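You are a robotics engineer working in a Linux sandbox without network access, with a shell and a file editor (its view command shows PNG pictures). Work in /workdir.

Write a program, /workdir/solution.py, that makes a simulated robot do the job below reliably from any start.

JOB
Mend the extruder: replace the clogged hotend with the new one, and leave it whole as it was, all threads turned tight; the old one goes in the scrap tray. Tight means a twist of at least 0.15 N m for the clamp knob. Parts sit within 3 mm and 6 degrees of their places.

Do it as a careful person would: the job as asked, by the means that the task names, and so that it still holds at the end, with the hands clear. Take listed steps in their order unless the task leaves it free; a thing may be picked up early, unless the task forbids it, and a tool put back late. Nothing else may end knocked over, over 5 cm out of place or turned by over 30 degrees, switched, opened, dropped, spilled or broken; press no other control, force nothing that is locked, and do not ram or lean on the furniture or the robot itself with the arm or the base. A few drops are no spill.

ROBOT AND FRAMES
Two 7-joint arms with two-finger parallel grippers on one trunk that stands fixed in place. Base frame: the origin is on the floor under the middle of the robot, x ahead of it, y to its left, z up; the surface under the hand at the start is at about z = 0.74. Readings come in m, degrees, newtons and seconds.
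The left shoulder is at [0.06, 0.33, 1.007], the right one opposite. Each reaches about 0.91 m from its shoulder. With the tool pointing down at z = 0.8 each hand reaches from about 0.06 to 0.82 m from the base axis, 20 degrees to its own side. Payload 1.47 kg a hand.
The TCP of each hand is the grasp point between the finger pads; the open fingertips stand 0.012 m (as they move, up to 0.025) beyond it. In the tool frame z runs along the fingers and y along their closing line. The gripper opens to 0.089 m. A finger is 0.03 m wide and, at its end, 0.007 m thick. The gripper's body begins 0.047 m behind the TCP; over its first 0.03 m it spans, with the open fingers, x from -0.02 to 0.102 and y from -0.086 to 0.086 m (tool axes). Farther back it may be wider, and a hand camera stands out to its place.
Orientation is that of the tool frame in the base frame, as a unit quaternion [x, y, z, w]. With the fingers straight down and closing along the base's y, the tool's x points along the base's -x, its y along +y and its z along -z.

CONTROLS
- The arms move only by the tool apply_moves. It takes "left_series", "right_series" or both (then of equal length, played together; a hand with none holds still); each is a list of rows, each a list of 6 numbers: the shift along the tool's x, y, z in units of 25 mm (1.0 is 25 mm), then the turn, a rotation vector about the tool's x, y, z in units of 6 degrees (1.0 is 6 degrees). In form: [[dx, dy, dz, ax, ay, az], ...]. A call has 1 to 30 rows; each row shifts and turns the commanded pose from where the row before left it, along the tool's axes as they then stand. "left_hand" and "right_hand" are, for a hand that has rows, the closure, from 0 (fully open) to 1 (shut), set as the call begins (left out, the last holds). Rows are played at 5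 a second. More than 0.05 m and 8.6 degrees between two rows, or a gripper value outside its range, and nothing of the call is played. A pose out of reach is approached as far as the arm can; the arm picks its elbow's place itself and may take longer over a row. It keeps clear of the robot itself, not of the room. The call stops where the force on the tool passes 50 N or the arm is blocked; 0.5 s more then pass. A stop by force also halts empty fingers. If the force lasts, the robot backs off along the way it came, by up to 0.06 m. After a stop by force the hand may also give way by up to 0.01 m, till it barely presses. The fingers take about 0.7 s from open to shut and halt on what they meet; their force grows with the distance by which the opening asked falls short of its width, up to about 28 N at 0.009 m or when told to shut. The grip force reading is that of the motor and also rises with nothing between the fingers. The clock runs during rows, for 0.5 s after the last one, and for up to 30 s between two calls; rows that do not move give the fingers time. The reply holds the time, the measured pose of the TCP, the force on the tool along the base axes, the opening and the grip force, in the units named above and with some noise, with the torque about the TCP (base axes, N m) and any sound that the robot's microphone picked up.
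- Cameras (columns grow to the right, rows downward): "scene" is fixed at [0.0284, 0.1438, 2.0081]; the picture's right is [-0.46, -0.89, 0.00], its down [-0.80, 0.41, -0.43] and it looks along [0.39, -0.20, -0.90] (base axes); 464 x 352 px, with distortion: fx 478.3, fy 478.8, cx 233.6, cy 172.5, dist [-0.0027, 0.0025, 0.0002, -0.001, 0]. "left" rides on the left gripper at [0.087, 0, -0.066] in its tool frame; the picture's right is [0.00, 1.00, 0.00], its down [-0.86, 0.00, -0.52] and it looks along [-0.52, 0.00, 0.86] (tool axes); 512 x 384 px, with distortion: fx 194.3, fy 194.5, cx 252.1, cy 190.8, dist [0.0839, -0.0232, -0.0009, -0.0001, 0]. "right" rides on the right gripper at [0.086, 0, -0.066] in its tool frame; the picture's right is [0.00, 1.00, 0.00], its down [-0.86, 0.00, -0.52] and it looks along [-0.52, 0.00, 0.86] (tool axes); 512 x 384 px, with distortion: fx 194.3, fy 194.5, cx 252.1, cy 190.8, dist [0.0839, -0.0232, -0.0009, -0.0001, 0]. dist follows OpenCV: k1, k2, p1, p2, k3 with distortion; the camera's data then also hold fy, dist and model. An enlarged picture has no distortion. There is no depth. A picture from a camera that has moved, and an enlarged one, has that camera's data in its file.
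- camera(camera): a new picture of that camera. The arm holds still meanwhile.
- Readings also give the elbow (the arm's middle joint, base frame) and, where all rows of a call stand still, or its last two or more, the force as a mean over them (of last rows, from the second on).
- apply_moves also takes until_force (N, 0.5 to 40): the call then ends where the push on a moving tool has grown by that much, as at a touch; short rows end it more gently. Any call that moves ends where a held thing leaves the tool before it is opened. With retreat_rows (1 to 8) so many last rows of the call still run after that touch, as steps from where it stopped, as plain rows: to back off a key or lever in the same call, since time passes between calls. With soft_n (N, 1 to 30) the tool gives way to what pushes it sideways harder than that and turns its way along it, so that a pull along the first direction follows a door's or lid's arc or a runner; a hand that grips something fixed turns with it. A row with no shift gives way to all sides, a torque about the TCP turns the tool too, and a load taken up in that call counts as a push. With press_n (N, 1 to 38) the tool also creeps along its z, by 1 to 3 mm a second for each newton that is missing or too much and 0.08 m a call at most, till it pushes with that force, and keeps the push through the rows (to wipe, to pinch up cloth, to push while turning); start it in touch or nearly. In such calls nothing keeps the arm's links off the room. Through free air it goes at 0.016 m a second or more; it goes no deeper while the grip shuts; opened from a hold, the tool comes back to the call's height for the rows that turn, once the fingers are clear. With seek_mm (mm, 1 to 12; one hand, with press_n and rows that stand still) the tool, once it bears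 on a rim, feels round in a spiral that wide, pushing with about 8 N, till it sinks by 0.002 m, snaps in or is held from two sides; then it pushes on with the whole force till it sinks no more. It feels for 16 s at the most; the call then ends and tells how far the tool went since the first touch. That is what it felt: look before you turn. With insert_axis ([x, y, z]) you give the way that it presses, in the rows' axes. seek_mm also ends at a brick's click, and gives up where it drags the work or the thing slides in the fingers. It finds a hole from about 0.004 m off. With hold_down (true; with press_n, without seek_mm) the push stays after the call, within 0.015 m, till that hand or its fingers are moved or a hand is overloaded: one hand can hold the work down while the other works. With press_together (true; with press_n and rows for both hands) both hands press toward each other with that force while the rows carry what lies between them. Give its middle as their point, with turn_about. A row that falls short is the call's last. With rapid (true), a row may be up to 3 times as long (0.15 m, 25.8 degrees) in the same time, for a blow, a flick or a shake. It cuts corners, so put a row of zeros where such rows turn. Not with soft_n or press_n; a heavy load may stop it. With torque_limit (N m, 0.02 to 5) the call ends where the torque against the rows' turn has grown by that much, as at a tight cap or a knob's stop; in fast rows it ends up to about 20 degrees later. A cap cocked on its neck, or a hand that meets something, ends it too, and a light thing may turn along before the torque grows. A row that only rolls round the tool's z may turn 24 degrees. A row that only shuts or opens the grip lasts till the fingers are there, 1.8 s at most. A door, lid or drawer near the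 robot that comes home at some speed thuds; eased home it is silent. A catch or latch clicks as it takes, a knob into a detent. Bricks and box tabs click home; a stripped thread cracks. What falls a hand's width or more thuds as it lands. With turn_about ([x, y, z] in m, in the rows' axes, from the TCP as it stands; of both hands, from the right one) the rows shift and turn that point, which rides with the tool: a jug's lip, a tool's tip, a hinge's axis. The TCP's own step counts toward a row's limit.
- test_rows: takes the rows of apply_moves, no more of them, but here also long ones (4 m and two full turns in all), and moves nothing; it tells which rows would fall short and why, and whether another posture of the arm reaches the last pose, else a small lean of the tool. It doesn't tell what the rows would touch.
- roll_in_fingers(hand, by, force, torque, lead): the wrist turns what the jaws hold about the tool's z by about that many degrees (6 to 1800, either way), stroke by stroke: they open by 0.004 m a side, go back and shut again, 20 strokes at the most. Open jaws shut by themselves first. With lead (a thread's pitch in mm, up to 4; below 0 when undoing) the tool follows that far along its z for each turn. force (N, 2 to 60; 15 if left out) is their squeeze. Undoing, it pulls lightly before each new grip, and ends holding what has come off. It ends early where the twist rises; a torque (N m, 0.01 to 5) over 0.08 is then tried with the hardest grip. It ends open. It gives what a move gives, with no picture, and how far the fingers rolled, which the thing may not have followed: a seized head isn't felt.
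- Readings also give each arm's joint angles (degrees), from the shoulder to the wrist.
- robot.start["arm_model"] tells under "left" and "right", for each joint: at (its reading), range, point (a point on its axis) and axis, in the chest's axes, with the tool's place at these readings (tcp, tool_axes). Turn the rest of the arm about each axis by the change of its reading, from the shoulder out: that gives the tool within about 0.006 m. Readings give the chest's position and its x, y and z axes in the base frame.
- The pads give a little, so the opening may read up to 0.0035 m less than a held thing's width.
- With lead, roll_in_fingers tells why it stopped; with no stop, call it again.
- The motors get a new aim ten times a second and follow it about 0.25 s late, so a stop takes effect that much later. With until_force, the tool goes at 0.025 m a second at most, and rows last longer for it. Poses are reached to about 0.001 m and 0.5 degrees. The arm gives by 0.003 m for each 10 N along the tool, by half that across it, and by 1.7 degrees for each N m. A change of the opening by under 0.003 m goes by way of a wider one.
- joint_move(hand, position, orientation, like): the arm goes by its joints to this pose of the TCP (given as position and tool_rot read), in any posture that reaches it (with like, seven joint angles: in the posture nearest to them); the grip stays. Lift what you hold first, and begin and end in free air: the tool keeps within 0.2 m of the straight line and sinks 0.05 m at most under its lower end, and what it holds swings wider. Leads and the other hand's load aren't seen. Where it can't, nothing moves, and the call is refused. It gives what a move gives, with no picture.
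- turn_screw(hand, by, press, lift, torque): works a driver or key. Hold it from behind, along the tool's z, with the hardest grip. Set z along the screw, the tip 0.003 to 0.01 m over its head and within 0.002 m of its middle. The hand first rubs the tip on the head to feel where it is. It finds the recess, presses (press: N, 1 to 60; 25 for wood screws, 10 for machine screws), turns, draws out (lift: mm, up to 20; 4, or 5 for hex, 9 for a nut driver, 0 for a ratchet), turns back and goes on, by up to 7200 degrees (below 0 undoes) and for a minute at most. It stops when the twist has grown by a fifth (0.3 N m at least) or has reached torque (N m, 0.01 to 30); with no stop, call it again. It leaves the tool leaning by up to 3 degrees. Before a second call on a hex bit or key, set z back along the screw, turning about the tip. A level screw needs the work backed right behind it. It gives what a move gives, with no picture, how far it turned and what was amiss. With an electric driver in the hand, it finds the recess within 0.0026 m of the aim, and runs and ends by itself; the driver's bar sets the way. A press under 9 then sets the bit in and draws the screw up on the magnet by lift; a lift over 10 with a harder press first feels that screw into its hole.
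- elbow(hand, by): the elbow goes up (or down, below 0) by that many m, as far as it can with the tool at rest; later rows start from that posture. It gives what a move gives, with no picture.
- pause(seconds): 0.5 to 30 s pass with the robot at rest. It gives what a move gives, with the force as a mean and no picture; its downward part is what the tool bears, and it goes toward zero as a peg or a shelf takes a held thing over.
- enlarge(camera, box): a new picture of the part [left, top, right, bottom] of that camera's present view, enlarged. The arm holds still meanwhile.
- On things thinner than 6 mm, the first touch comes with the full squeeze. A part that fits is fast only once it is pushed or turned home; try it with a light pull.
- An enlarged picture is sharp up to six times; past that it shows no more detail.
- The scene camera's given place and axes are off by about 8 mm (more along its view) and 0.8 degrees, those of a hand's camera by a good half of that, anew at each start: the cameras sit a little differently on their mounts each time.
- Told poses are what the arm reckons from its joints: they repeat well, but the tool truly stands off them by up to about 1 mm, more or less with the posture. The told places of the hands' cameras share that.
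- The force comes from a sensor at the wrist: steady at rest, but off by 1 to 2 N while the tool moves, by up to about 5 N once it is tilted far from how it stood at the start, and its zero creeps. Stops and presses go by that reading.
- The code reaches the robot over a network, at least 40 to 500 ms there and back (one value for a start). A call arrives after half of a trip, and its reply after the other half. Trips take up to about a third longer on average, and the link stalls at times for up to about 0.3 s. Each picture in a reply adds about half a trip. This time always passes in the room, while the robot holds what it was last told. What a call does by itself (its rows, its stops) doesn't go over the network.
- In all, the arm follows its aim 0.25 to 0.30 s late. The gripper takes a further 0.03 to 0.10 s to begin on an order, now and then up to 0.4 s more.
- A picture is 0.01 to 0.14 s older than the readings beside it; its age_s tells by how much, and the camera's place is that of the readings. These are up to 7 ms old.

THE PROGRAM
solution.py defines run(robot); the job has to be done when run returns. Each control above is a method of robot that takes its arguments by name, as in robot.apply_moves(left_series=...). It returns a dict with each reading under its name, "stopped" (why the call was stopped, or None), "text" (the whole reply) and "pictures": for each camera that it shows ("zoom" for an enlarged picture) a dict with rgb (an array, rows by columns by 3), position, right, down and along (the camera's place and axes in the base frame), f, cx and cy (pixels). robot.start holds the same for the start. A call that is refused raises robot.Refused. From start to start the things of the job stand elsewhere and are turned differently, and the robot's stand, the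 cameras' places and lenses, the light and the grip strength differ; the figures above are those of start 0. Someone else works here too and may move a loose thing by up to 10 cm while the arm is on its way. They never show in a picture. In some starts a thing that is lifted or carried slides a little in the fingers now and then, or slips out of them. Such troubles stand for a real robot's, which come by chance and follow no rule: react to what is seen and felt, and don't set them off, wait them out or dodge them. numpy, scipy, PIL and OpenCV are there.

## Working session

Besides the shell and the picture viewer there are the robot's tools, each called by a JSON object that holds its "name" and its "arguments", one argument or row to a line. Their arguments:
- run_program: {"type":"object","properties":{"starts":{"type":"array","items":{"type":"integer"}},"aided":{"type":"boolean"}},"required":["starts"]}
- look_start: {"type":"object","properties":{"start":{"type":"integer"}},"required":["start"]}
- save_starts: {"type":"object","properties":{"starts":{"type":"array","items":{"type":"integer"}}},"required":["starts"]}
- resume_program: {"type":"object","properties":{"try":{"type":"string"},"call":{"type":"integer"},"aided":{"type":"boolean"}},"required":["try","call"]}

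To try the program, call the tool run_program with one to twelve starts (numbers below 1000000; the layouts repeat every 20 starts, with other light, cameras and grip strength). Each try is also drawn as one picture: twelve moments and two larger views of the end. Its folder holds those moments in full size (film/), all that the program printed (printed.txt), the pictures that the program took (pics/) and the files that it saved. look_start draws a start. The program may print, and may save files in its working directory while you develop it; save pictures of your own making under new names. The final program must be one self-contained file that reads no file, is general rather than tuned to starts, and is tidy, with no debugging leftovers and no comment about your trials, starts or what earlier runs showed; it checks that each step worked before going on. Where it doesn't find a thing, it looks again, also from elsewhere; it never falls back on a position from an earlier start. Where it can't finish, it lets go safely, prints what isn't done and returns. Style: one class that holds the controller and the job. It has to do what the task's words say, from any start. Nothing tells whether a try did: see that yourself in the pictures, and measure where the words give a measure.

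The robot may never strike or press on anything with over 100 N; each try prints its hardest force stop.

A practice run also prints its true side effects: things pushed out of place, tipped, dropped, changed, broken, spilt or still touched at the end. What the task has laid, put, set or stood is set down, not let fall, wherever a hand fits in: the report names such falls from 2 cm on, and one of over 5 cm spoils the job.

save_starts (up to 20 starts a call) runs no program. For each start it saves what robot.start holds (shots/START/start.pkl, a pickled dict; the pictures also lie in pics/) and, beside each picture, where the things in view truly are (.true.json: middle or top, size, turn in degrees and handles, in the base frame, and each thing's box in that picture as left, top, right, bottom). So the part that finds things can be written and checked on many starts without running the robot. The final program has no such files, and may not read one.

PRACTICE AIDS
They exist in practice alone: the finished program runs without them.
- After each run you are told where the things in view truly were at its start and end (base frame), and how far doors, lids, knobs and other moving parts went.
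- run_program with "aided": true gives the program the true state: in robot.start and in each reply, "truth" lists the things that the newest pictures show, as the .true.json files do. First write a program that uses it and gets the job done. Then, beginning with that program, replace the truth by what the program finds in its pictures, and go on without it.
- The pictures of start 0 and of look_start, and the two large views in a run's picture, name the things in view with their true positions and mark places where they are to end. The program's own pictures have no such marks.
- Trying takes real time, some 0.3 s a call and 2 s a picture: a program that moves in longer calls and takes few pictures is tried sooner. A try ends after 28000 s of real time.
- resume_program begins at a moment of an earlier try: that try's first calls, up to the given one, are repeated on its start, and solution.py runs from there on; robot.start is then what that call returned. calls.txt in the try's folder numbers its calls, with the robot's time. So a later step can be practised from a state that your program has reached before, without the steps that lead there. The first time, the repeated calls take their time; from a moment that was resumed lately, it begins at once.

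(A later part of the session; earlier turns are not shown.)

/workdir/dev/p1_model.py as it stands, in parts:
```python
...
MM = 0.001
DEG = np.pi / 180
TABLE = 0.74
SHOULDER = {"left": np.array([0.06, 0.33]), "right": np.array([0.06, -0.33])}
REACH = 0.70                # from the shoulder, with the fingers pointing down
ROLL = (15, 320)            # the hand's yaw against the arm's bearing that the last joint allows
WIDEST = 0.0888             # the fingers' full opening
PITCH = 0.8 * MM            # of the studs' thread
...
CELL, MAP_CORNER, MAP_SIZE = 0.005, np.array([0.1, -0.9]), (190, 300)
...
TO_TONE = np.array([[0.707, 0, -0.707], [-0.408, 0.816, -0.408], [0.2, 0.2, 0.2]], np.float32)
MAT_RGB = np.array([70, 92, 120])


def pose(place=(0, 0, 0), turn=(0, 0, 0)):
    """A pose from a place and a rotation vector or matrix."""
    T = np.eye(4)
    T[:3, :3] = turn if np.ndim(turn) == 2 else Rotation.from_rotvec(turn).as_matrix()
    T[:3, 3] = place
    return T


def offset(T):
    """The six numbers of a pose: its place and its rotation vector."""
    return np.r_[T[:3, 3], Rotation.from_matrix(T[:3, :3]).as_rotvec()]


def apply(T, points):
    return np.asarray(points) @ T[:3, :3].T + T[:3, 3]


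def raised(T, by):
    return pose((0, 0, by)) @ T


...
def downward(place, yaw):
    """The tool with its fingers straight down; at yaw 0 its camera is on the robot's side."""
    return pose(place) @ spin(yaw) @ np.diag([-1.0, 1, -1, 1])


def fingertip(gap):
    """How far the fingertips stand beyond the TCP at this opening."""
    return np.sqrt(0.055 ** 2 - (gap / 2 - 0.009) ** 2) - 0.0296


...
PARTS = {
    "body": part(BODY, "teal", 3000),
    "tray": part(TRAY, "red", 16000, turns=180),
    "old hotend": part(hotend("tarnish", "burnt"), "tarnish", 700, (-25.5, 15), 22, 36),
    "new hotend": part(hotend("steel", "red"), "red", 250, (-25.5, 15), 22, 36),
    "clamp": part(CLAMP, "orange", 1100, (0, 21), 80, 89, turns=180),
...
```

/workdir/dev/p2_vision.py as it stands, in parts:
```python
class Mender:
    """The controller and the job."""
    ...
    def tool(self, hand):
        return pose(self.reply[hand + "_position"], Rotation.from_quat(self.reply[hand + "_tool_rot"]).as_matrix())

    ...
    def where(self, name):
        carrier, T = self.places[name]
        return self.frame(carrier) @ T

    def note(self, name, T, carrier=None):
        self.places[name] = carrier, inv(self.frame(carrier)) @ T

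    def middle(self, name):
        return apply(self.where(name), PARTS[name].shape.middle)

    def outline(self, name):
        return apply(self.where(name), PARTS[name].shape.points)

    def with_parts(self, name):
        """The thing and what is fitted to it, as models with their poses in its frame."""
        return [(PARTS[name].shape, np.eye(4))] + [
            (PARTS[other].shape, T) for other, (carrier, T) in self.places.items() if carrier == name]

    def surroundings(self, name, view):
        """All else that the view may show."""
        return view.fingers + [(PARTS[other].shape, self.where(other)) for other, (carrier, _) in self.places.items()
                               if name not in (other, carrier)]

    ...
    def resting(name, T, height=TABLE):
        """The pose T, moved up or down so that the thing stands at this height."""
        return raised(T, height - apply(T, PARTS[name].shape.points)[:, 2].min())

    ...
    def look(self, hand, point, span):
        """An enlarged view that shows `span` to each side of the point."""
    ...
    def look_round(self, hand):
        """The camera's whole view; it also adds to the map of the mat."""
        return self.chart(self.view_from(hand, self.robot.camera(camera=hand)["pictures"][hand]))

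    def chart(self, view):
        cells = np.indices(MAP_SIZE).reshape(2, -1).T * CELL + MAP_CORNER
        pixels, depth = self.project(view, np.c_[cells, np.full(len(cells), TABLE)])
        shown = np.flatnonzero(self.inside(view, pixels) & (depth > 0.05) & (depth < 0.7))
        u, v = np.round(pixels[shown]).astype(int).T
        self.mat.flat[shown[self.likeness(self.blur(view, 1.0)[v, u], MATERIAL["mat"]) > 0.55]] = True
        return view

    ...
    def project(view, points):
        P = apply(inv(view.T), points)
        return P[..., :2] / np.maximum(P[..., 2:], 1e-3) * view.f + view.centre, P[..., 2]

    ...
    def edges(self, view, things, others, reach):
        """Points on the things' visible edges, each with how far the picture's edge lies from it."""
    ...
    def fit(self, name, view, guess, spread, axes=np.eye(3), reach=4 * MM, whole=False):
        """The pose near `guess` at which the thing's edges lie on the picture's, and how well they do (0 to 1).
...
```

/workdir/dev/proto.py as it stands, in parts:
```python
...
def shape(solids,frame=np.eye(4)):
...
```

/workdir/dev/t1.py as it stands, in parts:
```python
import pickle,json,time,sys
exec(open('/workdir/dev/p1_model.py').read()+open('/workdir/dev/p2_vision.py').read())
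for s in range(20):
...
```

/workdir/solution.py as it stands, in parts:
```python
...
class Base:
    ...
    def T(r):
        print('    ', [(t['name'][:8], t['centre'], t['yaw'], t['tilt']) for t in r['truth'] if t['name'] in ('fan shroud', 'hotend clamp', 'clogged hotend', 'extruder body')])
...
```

```bash
cd /workdir; cat dev/base.py; cat dev/mont.py; cat truth20.txt | head -60; ls runs/005_start6 | head -80; cat shots/0/pics/000_right.true.json | head -80
```

```text
import numpy as np, cv2, pickle, json
from scipy.spatial.transform import Rotation as Rot

def down(yaw):
    """Tool axes for fingers straight down; yaw 0: camera on the robot's side."""
    return Rot.from_euler('z', yaw, degrees=True).as_matrix() @ np.diag([-1., 1., -1.])

class Base:
    def __init__(self, robot):
        self.robot = robot
        self.last = robot.start
        self.n = 0
        self.cmd = {h: self.pose(h) for h in ('left', 'right')}
    def pose(self, h):
        return np.array(self.last[h + '_position']), Rot.from_quat(self.last[h + '_tool_rot']).as_matrix()
    def call(self, name, **kw):
        r = getattr(self.robot, name)(**kw)
        if 'left_position' in r or 'right_position' in r:
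            self.last = {**self.last, **r}
        return r
    def rows(self, h, p, R, step=0.03, turn=8.0, start=None):
        p0, R0 = start or self.pose(h)
        rv = Rot.from_matrix(R0.T @ R).as_rotvec()
        n = int(max(1, np.ceil(np.linalg.norm(p - p0) / step), np.ceil(np.degrees(np.linalg.norm(rv)) / turn)))
        out = []
        for i in range(n):
            Ri = R0 @ Rot.from_rotvec(rv * i / n).as_matrix()
            out.append([*(Ri.T @ (p - p0) / n / 0.025), *(np.degrees(rv) / n / 6)])
        return [[float(v) for v in r] for r in out]
    def move(self, h, p, R=None, step=0.03, turn=8.0, grip=None, **kw):
        if R is None: R = self.pose(h)[1]
        rows = self.rows(h, np.array(p, float), R, step, turn)
        if grip is not None: kw[h + '_hand'] = grip
        for i in range(0, len(rows), 30):
            r = self.call('apply_moves', **{h + '_series': rows[i:i + 30]}, **kw)
            if r['stopped']: break
        return r
    def grip(self, h, g, n=1):
        return self.call('apply_moves', **{h + '_series': [[0] * 6] * n, h + '_hand': g})
    def snap(self, cam, name, box=None):
        if box is None:
            r = self.call('camera', camera=cam); pic = r['pictures'][cam]
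        else:
            r = self.call('enlarge', camera=cam, box=[int(b) for b in box]); pic = r['pictures']['zoom']
        pickle.dump(dict(pic=pic, truth=r.get('truth'), last={k: v for k, v in self.last.items() if k != 'pictures'}), open(name + '.pkl', 'wb'))
        cv2.imwrite(name + '.png', pic['rgb'][..., ::-1])
        return pic
    def project(self, pic, P):
        d = np.atleast_2d(P) - pic['position']
        x = d @ pic['right'] / (d @ pic['along']); y = d @ pic['down'] / (d @ pic['along'])
        if pic.get('dist') is not None:
            k1, k2, p1, p2, k3 = pic['dist']; r2 = x * x + y * y; s = 1 + k1 * r2 + k2 * r2 ** 2 + k3 * r2 ** 3
            x, y = x * s + 2 * p1 * x * y + p2 * (r2 + 2 * x * x), y * s + p1 * (r2 + 2 * y * y) + 2 * p2 * x * y
        return np.stack([pic['f'] * x + pic['cx'], pic.get('fy', pic['f']) * y + pic['cy']], -1)
    def thing(self, name, r=None):
        t = (r or self.robot.start)['truth']
        if isinstance(t, dict): t = t.get('things', t)
        return [x for x in t if x['name'] == name]
    def say(self, tag, r, h='right'):
        print(tag, 't', r.get('clock'), 'p', r.get(h + '_position'), 'F', r.get(h + '_wrist_force'), 'T', r.get(h + '_wrist_torque'), 'gap', r.get(h + '_finger_gap'), r.get(h + '_finger_force'), 'stop', r['stopped'])
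    def settle(self, h, p, R, tol=0.0002, n=4, verbose=False):
        for i in range(n):
            q, Q = self.pose(h)
            e = np.array(p) - q; a = np.degrees(Rot.from_matrix(R @ Q.T).as_rotvec())
            if verbose: print('   err', np.round(e * 1000, 2), np.round(a, 2))
            if np.linalg.norm(e) < tol and np.linalg.norm(a) < 0.2: break
            self.call('apply_moves', **{h + '_series': self.rows(h, np.array(p), R) + [[0] * 6]})
    def look(self, h, name, P, half=0.06):
        pic = self.call('camera', camera=h)['pictures'][h]
        u, v = self.project(pic, P)[0]
        w = max(32, half * pic['f'] / ((np.array(P) - pic['position']) @ pic['along']))
        box = [max(0, u - w * 4 / 3), max(0, v - w), min(512, u + w * 4 / 3), min(384, v + w)]
        return self.snap(h, name, box)
    def orbit(self, h, name, P, yaws, half=0.06, dz=0.07, back=0.0):
        for k, a in enumerate(yaws):
            R = down(a)
            self.turn_to(h, np.array(P) + [0, 0, dz] + R[:, 0] * back, a)
            self.call('pause', seconds=0.5)
            self.look(h, f'{name}{k}', P, half)
    def yaw(self, h):
        R = self.pose(h)[1]
        y = np.degrees(np.arctan2(-R[1, 0], -R[0, 0]))
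        j = self.last[h + '_joint angles'][6]
        ref = (180 if h == 'right' else -180) - j
        return ref + (y - ref + 180) % 360 - 180
    def turn_to(self, h, p, yaw, **kw):
        y0 = self.yaw(h); p0 = self.pose(h)[0]
        n = int(np.ceil(abs(yaw - y0) / 170)) or 1
        for i in range(1, n + 1):
            r = self.move(h, p0 + (np.array(p) - p0) * i / n, down(y0 + (yaw - y0) * i / n), **kw)
        return r
    def cam(self, h):
        if not hasattr(self, 'mount'): self.mount = {}
        if h not in self.mount:
            pic = self.call('camera', camera=h)['pictures'][h]
            p, R = self.pose(h)
            self.mount[h] = (pic, p, R)
        pic, p0, R0 = self.mount[h]; p, R = self.pose(h); D = R @ R0.T
        return {**pic, 'position': p + D @ (pic['position'] - p0), **{k: D @ pic[k] for k in ('right', 'down', 'along')}}
    def look(self, h, name, P, half=0.06):
        pic = self.cam(h)
        u, v = self.project(pic, P)[0]
        w = max(32, half * pic['f'] / ((np.array(P) - pic['position']) @ pic['along']))
        box = [max(0, u - w * 4 / 3), max(0, v - w), min(512, u + w * 4 / 3), min(384, v + w)]
        return self.snap(h, name, box)
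    def orbit(self, h, name, P, yaws, half=0.06, dz=0.07, back=0.0):
        for k, a in enumerate(yaws):
            R = down(a)
            self.fast(h, np.array(P) + [0, 0, dz] + R[:, 0] * back, a)
            self.look(h, f'{name}{k}', P, half)
    def fast(self, h, p, yaw, **kw):
        y0 = self.yaw(h); p0, R0 = self.pose(h)
        n = int(np.ceil(abs(yaw - y0) / 24))
        rows = [[0, 0, 0, 0, 0, float(-(yaw - y0) / n / 6)]] * n if abs(yaw - y0) > 8 else []
        R1 = Rot.from_euler('z', yaw - y0, degrees=True).as_matrix() @ R0 if rows else R0
        rows = rows + self.rows(h, np.array(p), down(yaw), start=(p0, R1)) + [[0] * 6]
        return self.call('apply_moves', **{h + '_series': rows}, **kw)
import sys,cv2,numpy as np
def mont(files,out,cols=3,scale=1):
    ims=[cv2.imread(f) if isinstance(f,str) else f for f in files]
    H=max(i.shape[0] for i in ims);W=max(i.shape[1] for i in ims)
    ims=[cv2.copyMakeBorder(i,0,H-i.shape[0],0,W-i.shape[1],cv2.BORDER_CONSTANT) for i in ims]
    while len(ims)%cols: ims.append(ims[0]*0)
    m=np.vstack([np.hstack(ims[i:i+cols]) for i in range(0,len(ims),cols)])
    if scale!=1: m=cv2.resize(m,None,fx=scale,fy=scale,interpolation=cv2.INTER_CUBIC if scale>1 else cv2.INTER_AREA)
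    cv2.imwrite(out,m)
if __name__=='__main__':
    d=sys.argv[1]; mont([f'{d}/{n}.png' for n in sys.argv[4:]],'/workdir/pics/v.png',int(sys.argv[2]),float(sys.argv[3]))
--- 0
[0.3785, 0.0989, 1.0902] [0.4405, -0.3027, 1.0239] [-0.0001, 0.0001, 1.007] [0.0284 0.1438 2.0081]
   blade fuse (0.516, 0.32, 0.759) [0.019, 0.005, 0.019] -90.0 0 [0.749, 0.768] 
   blade fuse (0.516, 0.365, 0.759) [0.019, 0.005, 0.019] -90.0 0 [0.749, 0.768] 
   clamp knob (0.433, -0.153, 0.787) [0.023, 0.023, 0.022] -122.0 0 [0.776, 0.798] 
   clamp knob (0.463, -0.104, 0.787) [0.023, 0.023, 0.022] -122.0 0 [0.776, 0.798] 
   clogged hotend (0.425, -0.114, 0.759) [0.022, 0.068, 0.022] -122.0 0 [0.748, 0.77] 
   extruder body (0.459, -0.135, 0.761) [0.08, 0.103, 0.043] -122.0 0 [0.74, 0.783] 
   fan shroud (0.43, -0.117, 0.766) [0.08, 0.057, 0.036] -122.0 0 [0.748, 0.784] 
   hotend clamp (0.448, -0.129, 0.765) [0.08, 0.012, 0.012] -122.0 0 [0.759, 0.771] 
   leaflet (0.78, -0.218, 0.873) [0.42, 0.193, 0.265] -87.0 0 [0.74, 1.005] 
   new hotend (0.489, -0.011, 0.751) [0.022, 0.068, 0.022] 155.0 0 [0.74, 0.762] 
   parts stand (0.54, 0.32, 0.748) [0.14, 0.096, 0.016] -90.0 0 [0.74, 0.756] 
   plug-in relay (0.516, 0.275, 0.764) [0.023, 0.015, 0.034] -90.0 0 [0.747, 0.781] 
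   scrap (0.525, 0.13, 0.744) [0.104, 0.124] -90.0 None None 
   scrap tray (0.525, 0.13, 0.754) [0.11, 0.13, 0.028] -90.0 0 [0.74, 0.768] 
   terminal plug (0.564, 0.294, 0.759) [0.017, 0.012, 0.023] -90.0 0 [0.748, 0.771] 
--- 1
[0.4627, -0.0107, 1.0727] [0.449, -0.4305, 1.0284] [0.0, -0.0, 1.007] [0.1786 0.6903 1.4963]
   blade fuse (0.566, 0.22, 0.759) [0.019, 0.005, 0.019] -90.0 0 [0.749, 0.768] 
   blade fuse (0.566, 0.265, 0.759) [0.019, 0.005, 0.019] -90.0 0 [0.749, 0.768] 
   clamp knob (0.602, -0.282, 0.787) [0.023, 0.023, 0.022] -160.0 0 [0.776, 0.798] 
   clamp knob (0.656, -0.262, 0.787) [0.023, 0.023, 0.022] -160.0 0 [0.776, 0.798] 
   clogged hotend (0.62, -0.246, 0.759) [0.022, 0.068, 0.022] -160.0 0 [0.748, 0.77] 
   extruder body (0.633, -0.284, 0.761) [0.08, 0.103, 0.043] -160.0 0 [0.74, 0.783] 
   fan shroud (0.622, -0.252, 0.766) [0.08, 0.057, 0.036] -160.0 0 [0.748, 0.784] 
   hotend clamp (0.629, -0.272, 0.765) [0.08, 0.012, 0.012] -160.0 0 [0.759, 0.771] 
   new hotend (0.562, -0.152, 0.751) [0.022, 0.068, 0.022] -151.0 0 [0.74, 0.762] 
   parts stand (0.59, 0.22, 0.748) [0.14, 0.096, 0.016] -90.0 0 [0.74, 0.756] 
   plug-in relay (0.566, 0.175, 0.764) [0.023, 0.015, 0.034] -90.0 0 [0.747, 0.781] 
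   scrap (0.575, 0.03, 0.744) [0.104, 0.124] -90.0 None None 
   scrap tray (0.575, 0.03, 0.754) [0.11, 0.13, 0.028] -90.0 0 [0.74, 0.768] 
   terminal plug (0.614, 0.194, 0.759) [0.017, 0.012, 0.023] -90.0 0 [0.748, 0.771] 
   terminal plug (0.614, 0.246, 0.759) [0.017, 0.012, 0.023] -90.0 0 [0.748, 0.771] 
--- 2
[0.4442, 0.1317, 1.0144] [0.4364, -0.3082, 1.0019] [0.0001, -0.0001, 1.007] [ 0.4213 -0.1558  1.6627]
   blade fuse (0.566, 0.32, 0.759) [0.019, 0.005, 0.019] -90.0 0 [0.749, 0.768] 
   blade fuse (0.566, 0.365, 0.759) [0.019, 0.005, 0.019] -90.0 0 [0.749, 0.768] 
   clamp knob (0.641, -0.197, 0.787) [0.023, 0.023, 0.022] -97.0 0 [0.776, 0.798] 
   clamp knob (0.648, -0.14, 0.787) [0.023, 0.023, 0.022] -97.0 0 [0.776, 0.798] 
   clogged hotend (0.617, -0.165, 0.759) [0.022, 0.068, 0.022] -97.0 0 [0.748, 0.77] 
   extruder body (0.657, -0.17, 0.761) [0.08, 0.103, 0.043] -97.0 0 [0.74, 0.783] 
   fan shroud (0.623, -0.166, 0.766) [0.08, 0.057, 0.036] -97.0 0 [0.748, 0.784] 
   hotend clamp (0.644, -0.169, 0.765) [0.08, 0.012, 0.012] -97.0 0 [0.759, 0.771] 
   new hotend (0.633, -0.023, 0.751) [0.022, 0.068, 0.022] 54.0 0 [0.74, 0.762] 
   parts stand (0.59, 0.32, 0.748) [0.14, 0.096, 0.016] -90.0 0 [0.74, 0.756] 
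   plug-in relay (0.566, 0.275, 0.764) [0.023, 0.015, 0.034] -90.0 0 [0.747, 0.781] 
   scrap (0.575, 0.13, 0.744) [0.104, 0.124] -90.0 None None 
   scrap tray (0.575, 0.13, 0.754) [0.11, 0.13, 0.028] -90.0 0 [0.74, 0.768] 
   terminal plug (0.614, 0.294, 0.759) [0.017, 0.012, 0.023] -90.0 0 [0.748, 0.771] 
   terminal plug (0.614, 0.346, 0.759) [0.017, 0.012, 0.023] -90.0 0 [0.748, 0.771] 
   thumb nut (0.711, 0.29, 0.751) [0.023, 0.023, 0.022] 90.0 0 [0.74, 0.762] 
--- 3
[0.3877, 0.0589, 1.065] [0.3938, -0.3606, 1.0648] [0.0, -0.0, 1.0071] [ 0.3343 -0.0184  1.7072]
   clamp knob (0.528, -0.195, 0.787) [0.023, 0.023, 0.022] -153.0 0 [0.776, 0.798] 
   clamp knob (0.579, -0.168, 0.787) [0.023, 0.023, 0.022] -153.0 0 [0.776, 0.798] 
   clogged hotend (0.541, -0.157, 0.759) [0.022, 0.068, 0.022] -153.0 0 [0.748, 0.77] 
   extruder body (0.559, -0.193, 0.761) [0.08, 0.103, 0.043] -153.0 0 [0.74, 0.783] 
   fan shroud (0.544, -0.163, 0.766) [0.08, 0.057, 0.036] -153.0 0 [0.748, 0.784] 
   hotend clamp (0.553, -0.182, 0.765) [0.08, 0.012, 0.012] -153.0 0 [0.759, 0.771] 
after_clamp0.pkl
after_clamp0.png
after_clamp1.pkl
after_clamp1.png
after_clamp2.pkl
after_clamp2.png
after_old0.pkl
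after_old0.png
after_old1.pkl
after_old1.png
after_old2.pkl
after_old2.png
after_old3.pkl
after_old3.png
after_old4.pkl
after_old4.png
after_old5.pkl
after_old5.png
after_shroud0.pkl
after_shroud0.png
after_shroud1.pkl
after_shroud1.png
after_shroud2.pkl
after_shroud2.png
calls.txt
clamp0.pkl
clamp0.png
clamp1.pkl
clamp1.png
clamp2.pkl
clamp2.png
clamp3.pkl
clamp3.png
clamp_grip.pkl
clamp_grip.png
clamp_held.pkl
clamp_held.png
clamp_pre.pkl
clamp_pre.png
film
film.png
nok0.pkl
nok0.png
nok1.pkl
nok1.png
old0.pkl
old0.png
old1.pkl
old1.png
old2.pkl
old2.png
old3.pkl
old3.png
old_grip.pkl
old_grip.png
old_held.pkl
old_held.png
old_pre.pkl
old_pre.png
pics
printed.txt
shroud0.pkl
shroud0.png
shroud1.pkl
shroud1.png
shroud2.pkl
shroud2.png
shroud3.pkl
shroud3.png
shroud_grip.pkl
shroud_grip.png
shroud_held.pkl
shroud_held.png
shroud_pre.pkl
shroud_pre.png
solution.py
{"time_s": 0.0, "things": [{"name": "extruder body", "centre": [0.459, -0.135, 0.761], "size": [0.08, 0.103, 0.043], "yaw": -122.0, "tilt": 0, "foot_top_z": [0.74, 0.783], "box": [308, 99, 366, 176]}, {"name": "new hotend", "centre": [0.489, -0.011, 0.751], "size": [0.022, 0.068, 0.022], "yaw": 155.0, "tilt": 0, "foot_top_z": [0.74, 0.762], "box": [397, 147, 434, 169]}, {"name": "hotend clamp", "centre": [0.448, -0.129, 0.765], "size": [0.08, 0.012, 0.012], "yaw": -122.0, "tilt": 0, "foot_top_z": [0.759, 0.771], "box": [335, 121, 343, 130]}, {"name": "fan shroud", "centre": [0.43, -0.117, 0.766], "size": [0.08, 0.057, 0.036], "yaw": -122.0, "tilt": 0, "foot_top_z": [0.748, 0.784], "box": [337, 98, 401, 154]}, {"name": "clamp knob", "centre": [0.463, -0.104, 0.787], "size": [0.023, 0.023, 0.022], "yaw": -122.0, "tilt": 0, "foot_top_z": [0.776, 0.798], "box": [368, 144, 390, 162]}, {"name": "clamp knob", "centre":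 [0.433, -0.153, 0.787], "size": [0.023, 0.023, 0.022], "yaw": -122.0, "tilt": 0, "foot_top_z": [0.776, 0.798], "box": [341, 124, 362, 143]}, {"name": "clogged hotend", "centre": [0.425, -0.114, 0.759], "size": [0.022, 0.068, 0.022], "yaw": -122.0, "tilt": 0, "foot_top_z": [0.748, 0.77], "box": [354, 101, 390, 143]}, {"name": "scrap", "top": [0.525, 0.13, 0.744], "size": [0.104, 0.124], "yaw": -90.0}, {"name": "scrap tray", "centre": [0.525, 0.13, 0.754], "size": [0.11, 0.13, 0.028], "yaw": -90.0, "tilt": 0, "foot_top_z": [0.74, 0.768], "box": [439, 140, 517, 212]}, {"name": "plug-in relay", "centre": [0.516, 0.275, 0.764], "size": [0.023, 0.015, 0.034], "yaw": -90.0, "tilt": 0, "foot_top_z": [0.747, 0.781]}, {"name": "leaflet", "centre": [0.78, -0.218, 0.873], "size": [0.42, 0.193, 0.265], "yaw": -87.0, "tilt": 0, "foot_top_z": [0.74, 1.005], "box": [175, 233, 411, 389]}, {"name": "blade fuse", "centre": [0.516, 0.32, 0.759], "size": [0.019, 0.005, 0.019], "yaw": -90.0, "tilt": 0, "foot_top_z": [0.749, 0.768]}, {"name": "terminal plug", "centre": [0.564, 0.294, 0.759], "size": [0.017, 0.012, 0.023], "yaw": -90.0, "tilt": 0, "foot_top_z": [0.748, 0.771]}, {"name": "parts stand", "centre": [0.54, 0.32, 0.748], "size": [0.14, 0.096, 0.016], "yaw": -90.0, "tilt": 0, "foot_top_z": [0.74, 0.756]}, {"name": "blade fuse", "centre": [0.516, 0.365, 0.759], "size": [0.019, 0.005, 0.019], "yaw": -90.0, "tilt": 0, "foot_top_z": [0.749, 0.768]}]}
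```

View /workdir/start0/pics/000_right.png

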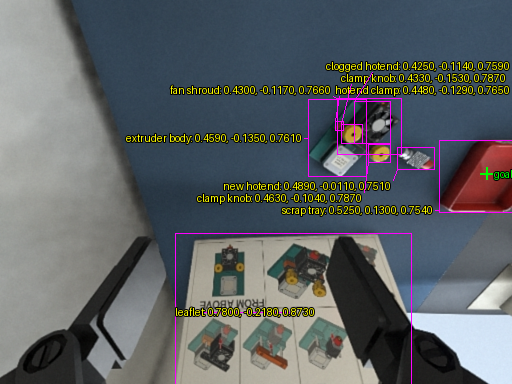

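```bash
cd /workdir; python3 dev/mont.py runs/005_start6 4 0.75 nok0 shroud_pre shroud_grip shroud_held after_shroud0 clamp_pre clamp_grip clamp_held after_clamp0 old_pre old_grip old_held after_old0 after_old3 old1 shroud1
```

```text
(no output)
```

View /workdir/pics/v.png

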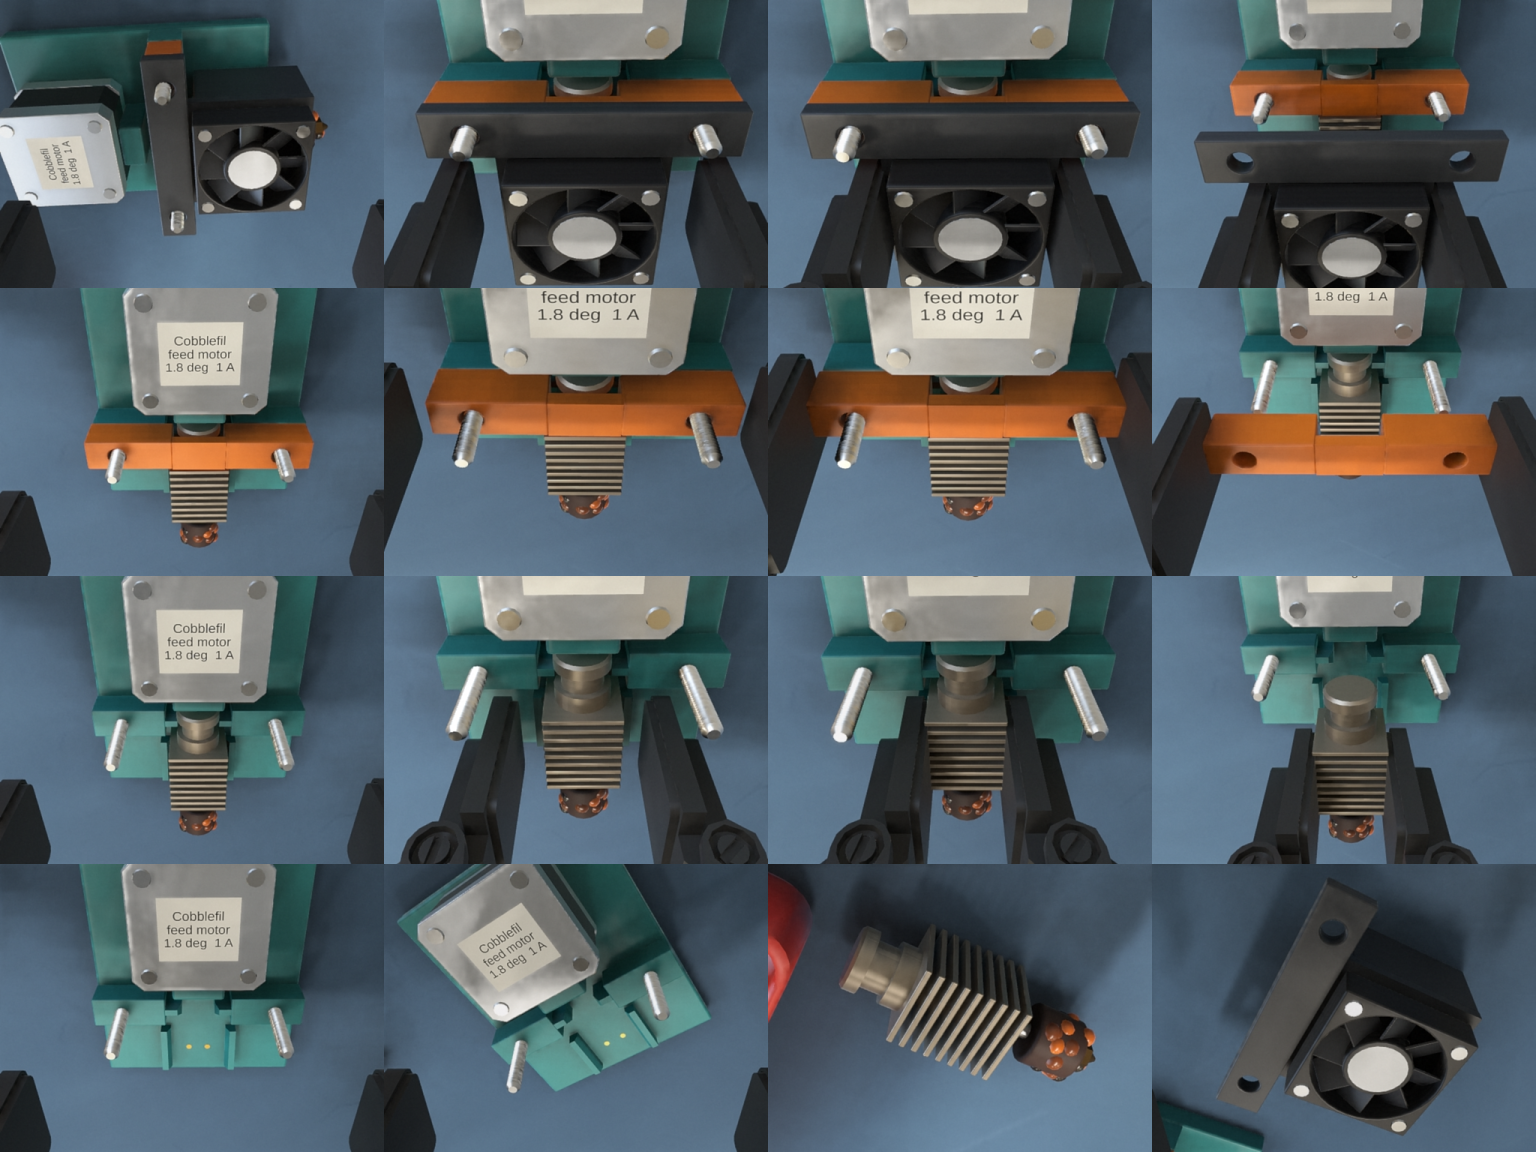

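```bash
cd /workdir; python3 - <<'EOF'
import re
s=open('dev/p1_model.py').read()
s=s.replace('''WIDEST = 0.0888 ''','''HOVER = TABLE + 0.098       # a height of the TCP at which the fingers pass over everything on the mat
LEAN = 0.45                 # the leaflet behind the work stands back by this much of the height
ROW = np.array([25 * MM] * 3 + [6 * DEG] * 3)
GIVE = 0.3 * MM             # of the arm along the tool, for each newton
WIDEST = 0.0888 ''')
s=s.replace('''def fingertip(gap):''','''def heading(T):
    """The tool's yaw in degrees."""
    return np.degrees(np.arctan2(-T[1, 0], -T[0, 0]))


def bearing(hand, place):
    x, y = place[:2] - SHOULDER[hand]
    return np.degrees(np.arctan2(y, x))


def roll(hand, T):
    return (heading(T) - bearing(hand, T[:3, 3])) % 360


def wrapped(degrees):
    return (degrees + 180) % 360 - 180


def fingertip(gap):''')
s=s.replace('''MAT_RGB = np.array([70, 92, 120])
''','''MAT_RGB = np.array([70, 92, 120])
CELLS = np.indices(MAP_SIZE).reshape(2, -1).T * CELL + MAP_CORNER
GRIPPER = MM * np.array([(x, y * side, -47) for x, y in ((105, 30), (30, 86), (-25, 86)) for side in (-1, 1)])
''')
open('dev/p1_model.py','w').write(s)
s=open('dev/p2_vision.py').read()
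s=s.replace('''        cells = np.indices(MAP_SIZE).reshape(2, -1).T * CELL + MAP_CORNER
        pixels, depth = self.project(view, np.c_[cells, np.full(len(cells), TABLE)])''','''        pixels, depth = self.project(view, np.c_[CELLS, np.full(len(CELLS), TABLE)])''')
open('dev/p2_vision.py','w').write(s)
EOF
cat > dev/p3_motion.py <<'EOF'
    # ---------------------------------------------------------------- moving

    def play(self, hand, poses, gap=None, **options):
        """Take the tool through the poses, a row for each. False if it was stopped on the way."""
        if gap is not None:
            options[hand + "_hand"] = float(np.clip(1 - gap / WIDEST, 0, 1))
        rows = np.round([offset(inv(a) @ b) / ROW for a, b in zip([self.aim[hand], *poses], poses)], 6)
        if ((norm(rows[:, 3:], axis=1) > 1.4) & rows[:, :5].any(1)).any():
            options["rapid"] = True
        for first in range(0, len(rows), 30):
            options[hand + "_series"] = rows[first:first + 30].tolist()
            self.reply = {**self.reply, **self.robot.apply_moves(**options)}
            if self.reply["stopped"]:
                self.aim[hand] = self.tool(hand)
                return False
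        self.aim[hand] = poses[-1]
        return True

    def grip(self, hand, gap):
        """Move the fingers with the arm at rest. Gives the opening that they come to."""
        self.play(hand, [self.aim[hand]], gap)
        return self.reply[hand + "_finger_gap"]

    def feel(self, hand):
        """The upward force on the tool at rest."""
        self.reply = {**self.reply, **self.robot.pause(seconds=0.5)}
        return self.reply.get(hand + "_mean force", self.reply[hand + "_wrist_force"])[2]

    @staticmethod
    def straight(start, end, step):
        """Poses along the straight way between two that differ little in their turn."""
        way = offset(inv(start) @ end)
        count = int(max(1, np.ceil(norm(way[:3]) / step - 0.01), np.ceil(norm(way[3:]) / (8 * DEG))))
        return [start @ pose(*np.split(way * (i + 1) / count, 2)) for i in range(count)]

    def across(self, hand, start, end, step):
        """Poses along an eased way between two, with the wrist rolling the way round that its joint allows."""
        last_joint = self.reply[hand + "_joint angles"][6]
        near = (160 - last_joint if hand == "right" else 178 + last_joint) + bearing(hand, start[:3, 3])
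        yaws = near + wrapped(heading(start) - near), roll(hand, end) + bearing(hand, end[:3, 3])
        a, b = (np.r_[T[:3, 3], yaw, offset(inv(downward(T[:3, 3], yaw)) @ T)[3:]] for T, yaw in zip((start, end), yaws))
        count = int(1 + 1.5 * max(norm((b - a)[:3]) / step, abs(b[3] - a[3]) / 22, norm((b - a)[4:]) / (8 * DEG)))
        poses = []
        for u in np.arange(1, count + 1) / count:
            share = u * u * (3 - 2 * u)
            now = a + (b - a) * share
            now[2] = a[2] + (b - a)[2] * (share ** 3 if b[2] < a[2] else 1 - (1 - share) ** 3)
            poses.append(downward(now[:3], now[3]) @ pose(turn=now[4:]))
        return poses

    def load(self, hand):
        return next((name for name, (carrier, _) in self.places.items() if carrier == hand), None)

    def passing(self, hand, T):
        """The pose T, raised if need be so that the hand and its load pass over what lies below."""
        name, lowest = self.load(hand), HOVER
        if name:
            own = apply(T @ self.places[name][1], PARTS[name].shape.points)
            others = np.vstack([self.outline(other) for other in self.places if other != name])
            near = norm(others[:, :2] - own[:, :2].mean(0), axis=1) < PARTS[name].shape.radius + 0.03
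            lowest = T[2, 3] - own[:, 2].min() + others[near, 2].max(initial=TABLE + 0.027) + 7 * MM
        return raised(T, max(0, lowest - T[2, 3]))

    def travel(self, hand, target, gap=None):
        """Go over everything on the way to a pose at or above the target. False if the hand's load fell."""
        self.make_way(hand)
        name, start, end = self.load(hand), self.passing(hand, self.aim[hand]), self.passing(hand, target)
        way = self.across(hand, start, end, 0.02 if name else 0.045)
        if name:
            heights = [self.passing(hand, raised(T, TABLE - T[2, 3]))[2, 3] for T in way]
            heights = np.r_[ndimage.maximum_filter1d(heights, 5, mode="nearest")]
            way = [raised(T, height - T[2, 3]) for T, height in zip(way, heights)]
            way += self.straight(way[-1], end, 0.01)
        rise = self.straight(self.aim[hand], start, 0.02) + [start] if start[2, 3] > self.aim[hand][2, 3] + MM else []
        arrived = self.play(hand, rise + way + [end], gap)
        if name and not self.holds(hand, name):
            return False
        if not arrived or norm(self.tool(hand)[:3, 3] - end[:3, 3]) > 0.01:
            raise RuntimeError(f"the {hand} arm did not get where it had to go ({self.reply['stopped']})")
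        return True

    def make_way(self, hand):
        """Take the other arm out of this one's way."""
        self.busy.add(hand)
        for other in self.busy - {hand}:
            y = self.home[other][1, 3]
            place = np.array([0.35, 0.42, 1.05] if other == "left" else [0.32, min(y, -0.27), 1.05])
            start = self.passing(other, self.aim[other])
            self.play(other, self.straight(self.aim[other], start, 0.02)
                      + self.across(other, start, downward(place, bearing(other, place) + 40), 0.045))
            self.busy.remove(other)

    def lower(self, hand, target, beyond=0, force=3):
        """Go down to the target, or a little beyond, until something is felt. Gives how far above it that was."""
        for _ in range(2):
            start, end = self.aim[hand], raised(target, -beyond)
            height = start[2, 3] - target[2, 3]
            over, slow = (raised(target, by) for by in (max(height - 3 * MM, 0), min(max(height - 3 * MM, 0), 4 * MM)))
            way = self.straight(start, over, 5 * MM)
            way += self.straight(over, slow, 5 * MM) if height > 7.5 * MM else []
            way += self.straight(way[-1], end, 2 * MM if beyond else 4 * MM)
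            if self.play(hand, way, until_force=force) or self.tool(hand)[2, 3] < target[2, 3] + MM:
                break
        return self.tool(hand)[2, 3] - target[2, 3]

    def holds(self, hand, name):
        """Whether the part is still between the fingers; if not, it is taken to lie below them."""
        if abs(self.reply[hand + "_finger_gap"] - PARTS[name].width) < 5 * MM:
            return True
        self.note(name, self.resting(name, self.where(name)))
        return False

    def release(self, hand, name, carrier=None):
        self.note(name, self.where(name), carrier)
        self.grip(hand, PARTS[name].opening)

    # ---------------------------------------------------------------- where the hands can go

    def margin(self):
        """For each cell of the map, how far it lies inside the open part of the mat."""
        clear = self.mat.copy()
        for name in self.places:
            clear.flat[norm(CELLS - self.middle(name)[:2], axis=1) < 0.6 * PARTS[name].shape.radius] = True
        clear = ndimage.distance_transform_edt(ndimage.distance_transform_edt(~clear) <= 6) > 6
        labels = ndimage.label(clear)[0]
        clear = ndimage.binary_fill_holes(labels == np.bincount(labels[clear]).argmax())
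        return (ndimage.distance_transform_edt(clear) - ndimage.distance_transform_edt(~clear)) * CELL

    def room(self, T, margin):
        """How far the gripper's body stays from what stands round the mat."""
        points = apply(T, GRIPPER)
        inside = ndimage.map_coordinates(margin, ((points[:, :2] - MAP_CORNER) / CELL).T, order=1, mode="nearest")
        wall = CELLS[margin.ravel() > 0, 1].min()
        return min((inside + LEAN * (points[:, 2] - TABLE)).min(), points[:, 1].min() - wall)

    def finger_room(self, name, T):
        """How far the open fingers stay from other things when they go down to T."""
        others = np.vstack([self.outline(other) for other in self.places if other != name])
        x, y, z = apply(inv(T), others).T
        half = PARTS[name].opening / 2
        apart = np.hypot(np.maximum(abs(x) - 0.015, 0), np.maximum(abs(abs(y) - half - 5 * MM) - 5 * MM, 0))
        return apart[z < fingertip(2 * half)].min(initial=0.02)

    @staticmethod
    def reaches(hand, T):
        return 0.2 < norm(T[:2, 3] - SHOULDER[hand]) < REACH and ROLL[0] <= roll(hand, T) <= ROLL[1]

    @staticmethod
    def over(hand, point, height, wrist):
        """The tool above a point, or as near as the arm gets, with the wrist at this roll."""
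        way = point[:2] - SHOULDER[hand]
        limit = np.sqrt((REACH - 0.01) ** 2 - (height - TABLE - 0.02) ** 2)
        place = SHOULDER[hand] + way * np.clip(norm(way), 0.28, limit) / norm(way)
        return downward((*place, height), bearing(hand, place) + wrist)

    def free_spot(self, name, hands):
        """The nearest place on the mat where the part and these hands have room."""
        lack = np.maximum(0.12 - self.margin().ravel(), 0) / 3
        for other in set(self.places) - {name}:
            apart = norm(CELLS - self.middle(other)[:2], axis=1) - PARTS[other].shape.radius
            lack += np.maximum(PARTS[name].shape.radius + 0.03 - apart, 0)
        for hand in hands:
            out = norm(CELLS - SHOULDER[hand], axis=1)
            lack += np.maximum(out - (REACH - 0.05), 0) + np.maximum(0.3 - out, 0)
        return CELLS[(norm(CELLS - self.middle(name)[:2], axis=1) + 30 * lack).argmin()]

EOF
cat > dev/debug.py <<'EOF'


# ======================= development only =======================
import pickle, time, traceback


class Spy:
    def __init__(self, robot):
        self.inner, self.n, self.start, self.Refused = robot, 0, robot.start, robot.Refused
        self.truth = {}
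        self.clock = robot.start.get("clock", 0)

    def __getattr__(self, name):
        def call(**kw):
            r = getattr(self.inner, name)(**kw)
            self.n += 1
            self.clock = r.get("clock", self.clock)
            if r.get("truth") is not None:
                self.truth = r["truth"]
            if name not in ("enlarge", "camera"):
                h = "left" if "left_series" in kw else "right"
                opts = {k: (len(v) if "series" in k else round(v, 3) if isinstance(v, float) else v) for k, v in kw.items()}
                f = lambda k, d=2, s=1: np.round(np.array(r.get(h + k, np.nan)) * s, d).tolist()
                print(f"  #{self.n} t{self.clock:.0f} {name[:5]} {opts} p{f('_position', 1, 1000)} j7 {r.get(h + '_joint angles', [0] * 7)[6]} F{f('_wrist_force', 1)} Tz{f('_wrist_torque', 3)} gap{f('_finger_gap', 1, 1000)}/{f('_finger_force', 0)}",
                      f"mean{f('_mean force')}" if h + "_mean force" in r else "", f"STOP {r['stopped']}" if r["stopped"] else "",
                      *[l for l in r["text"].splitlines() if "sound" in l.lower() or "heard" in l.lower()])
            return r
        return call


def show(T):
    e = Rotation.from_matrix(T[:3, :3]).as_euler("ZYX", degrees=True)
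    return f"[{T[0,3]*1e3:.1f} {T[1,3]*1e3:.1f} {T[2,3]*1e3:.1f} | {e[0]:.1f} {e[1]:.1f} {e[2]:.1f}]"


def overlay(m, view, name, T):
    img = getattr(view, "img", None)
    if img is None:
        img = view.img = np.ascontiguousarray(view.rgb[..., ::-1])
    group = [(s, T @ f) for s, f in m.with_parts(name)]
    e = m.edges(view, group[:1], group[1:] + m.surroundings(name, view), MM)
    if e is not None:
        for (u, v), miss, st in zip(m.project(view, e.points)[0], e.miss, e.strength):
            good = abs(miss) < max(0.5 * MM, e.pixel) and st > 0.3
            cv2.circle(img, (int(round(u)), int(round(v))), 1, (0, 255, 0) if good else (255, 0, 255), -1)
    return img


def instrument():
    plain = {k: getattr(Mender, k) for k in dir(Mender) if not k.startswith("__")}
    depth = [0]

    def view_from(self, hand, picture):
        view = plain["view_from"](self, hand, picture)
        view.rgb, view.n = picture["rgb"], getattr(self.robot, "n", 0)
        if SAVE_VIEWS:
            pickle.dump(dict(pic={k: v for k, v in picture.items() if k != "rgb"}, png=cv2.imencode(".png", picture["rgb"])[1], hand=hand, state=state(self), truth=self.robot.truth), open(f"v{view.n:03d}{hand[0]}.pkl", "wb"))
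        return view

    def report(self, tag, name, view, fit):
        if fit is None:
            print(f"  {tag} {name} #{view.n}: none")
            cv2.imwrite(f"o{view.n:03d}.jpg", getattr(view, "img", view.rgb[..., ::-1]))
            return
        print(f"  {tag} {name} #{view.n}: edge {fit.edge:.2f} cover {fit.cover:.2f} {show(fit.T)}")
        cv2.imwrite(f"o{view.n:03d}.jpg", overlay(self, view, name, fit.T))

    def nested(key):
        def f(self, name, view, *a, **k):
            depth[0] += 1
            t = time.process_time()
            try:
                r = plain[key](self, name, view, *a, **k)
            finally:
                depth[0] -= 1
            if depth[0] == 0:
                report(self, f"{key}({time.process_time() - t:.1f}s)", name, view, r)
            return r
        return f

    def traced(key):
        def f(self, *a, **k):
            print(f"> {key}", *[x for x in a if isinstance(x, (str, int, float))], f"(after call {self.robot.n})")
            if key in CHECKPOINTS:
                pickle.dump(state(self), open(f"state{self.robot.n:03d}.pkl", "wb"))
            r = plain[key](self, *a, **k)
            if isinstance(r, (bool, float, str, np.floating, np.bool_)):
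                print(f"< {key} {r}")
            return r
        return f

    def play(self, hand, poses, *a, **k):
        r = plain["play"](self, hand, poses, *a, **k)
        d = self.tool(hand) @ inv(poses[-1])
        print("       off aim", np.round((self.tool(hand) - poses[-1])[:3, 3] * 1e3, 2), np.round(offset(d)[3:] / DEG, 2))
        return r

    Mender.view_from, Mender.play = view_from, play
    for key in ("fit", "search", "best_fit"):
        if key in plain:
            setattr(Mender, key, nested(key))
    for key in TRACED:
        if key in plain:
            setattr(Mender, key, traced(key))


def state(m):
    return {k: v for k, v in m.__dict__.items() if k not in ("robot", "reply")} | {"reply": {k: v for k, v in m.reply.items() if k not in ("pictures", "arm_model", "truth")}}


SAVE_VIEWS = True
CHECKPOINTS = ("bring", "screw_on", "tighten", "inspect")
TRACED = CHECKPOINTS + ("survey", "calibrate", "solve_camera", "find", "spot", "come_to", "see", "pick", "unscrew", "put", "set_aside", "scrap", "seat", "line_up", "lower", "is_at", "turn_over")
instrument()
plain_run = globals().get("run")


def run(robot):
    try:
        (globals().get("experiment") or plain_run)(Spy(robot))
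    except Exception:
        traceback.print_exc()
        print(traceback.format_exc())
EOF
cat > dev/build.sh <<'EOF'
#!/bin/bash
# build.sh [final | dev [extra files]]
cd /workdir/dev
if [ "$1" = final ]; then cat p1_model.py p2_vision.py p3_motion.py p4_job.py > ../solution.py
else shift; cat p1_model.py p2_vision.py p3_motion.py p4_job.py debug.py "$@" > ../solution.py; fi
python3 -m py_compile ../solution.py && wc -l ../solution.py
EOF
chmod +x dev/build.sh; touch dev/p4_job.py
cat > dev/x1.py <<'EOF'


def experiment(robot):
    m = Mender(robot)
    for h in ("right", "left"):
        m.chart(m.view_from(h, robot.start["pictures"][h]))
    truth = robot.start["truth"]
    g = lambda n: np.array([t for t in truth if t["name"] == n][0]["centre"])
    for h in ("right", "left"):
        for n, span in (("extruder body", 0.13), ("scrap tray", 0.15), ("new hotend", 0.08)):
            m.look(h, g(n), span)
    p = g("new hotend")
    h = "right" if norm(p[:2] - SHOULDER["right"]) < 0.7 else "left"
    for wrist in (60, 200):
        m.travel(h, m.over(h, p, HOVER + 0.02, wrist))
        m.look(h, p, 0.055)
        m.look_round(h)
EOF
dev/build.sh dev x1.py
```

```text
819 ../solution.py
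```

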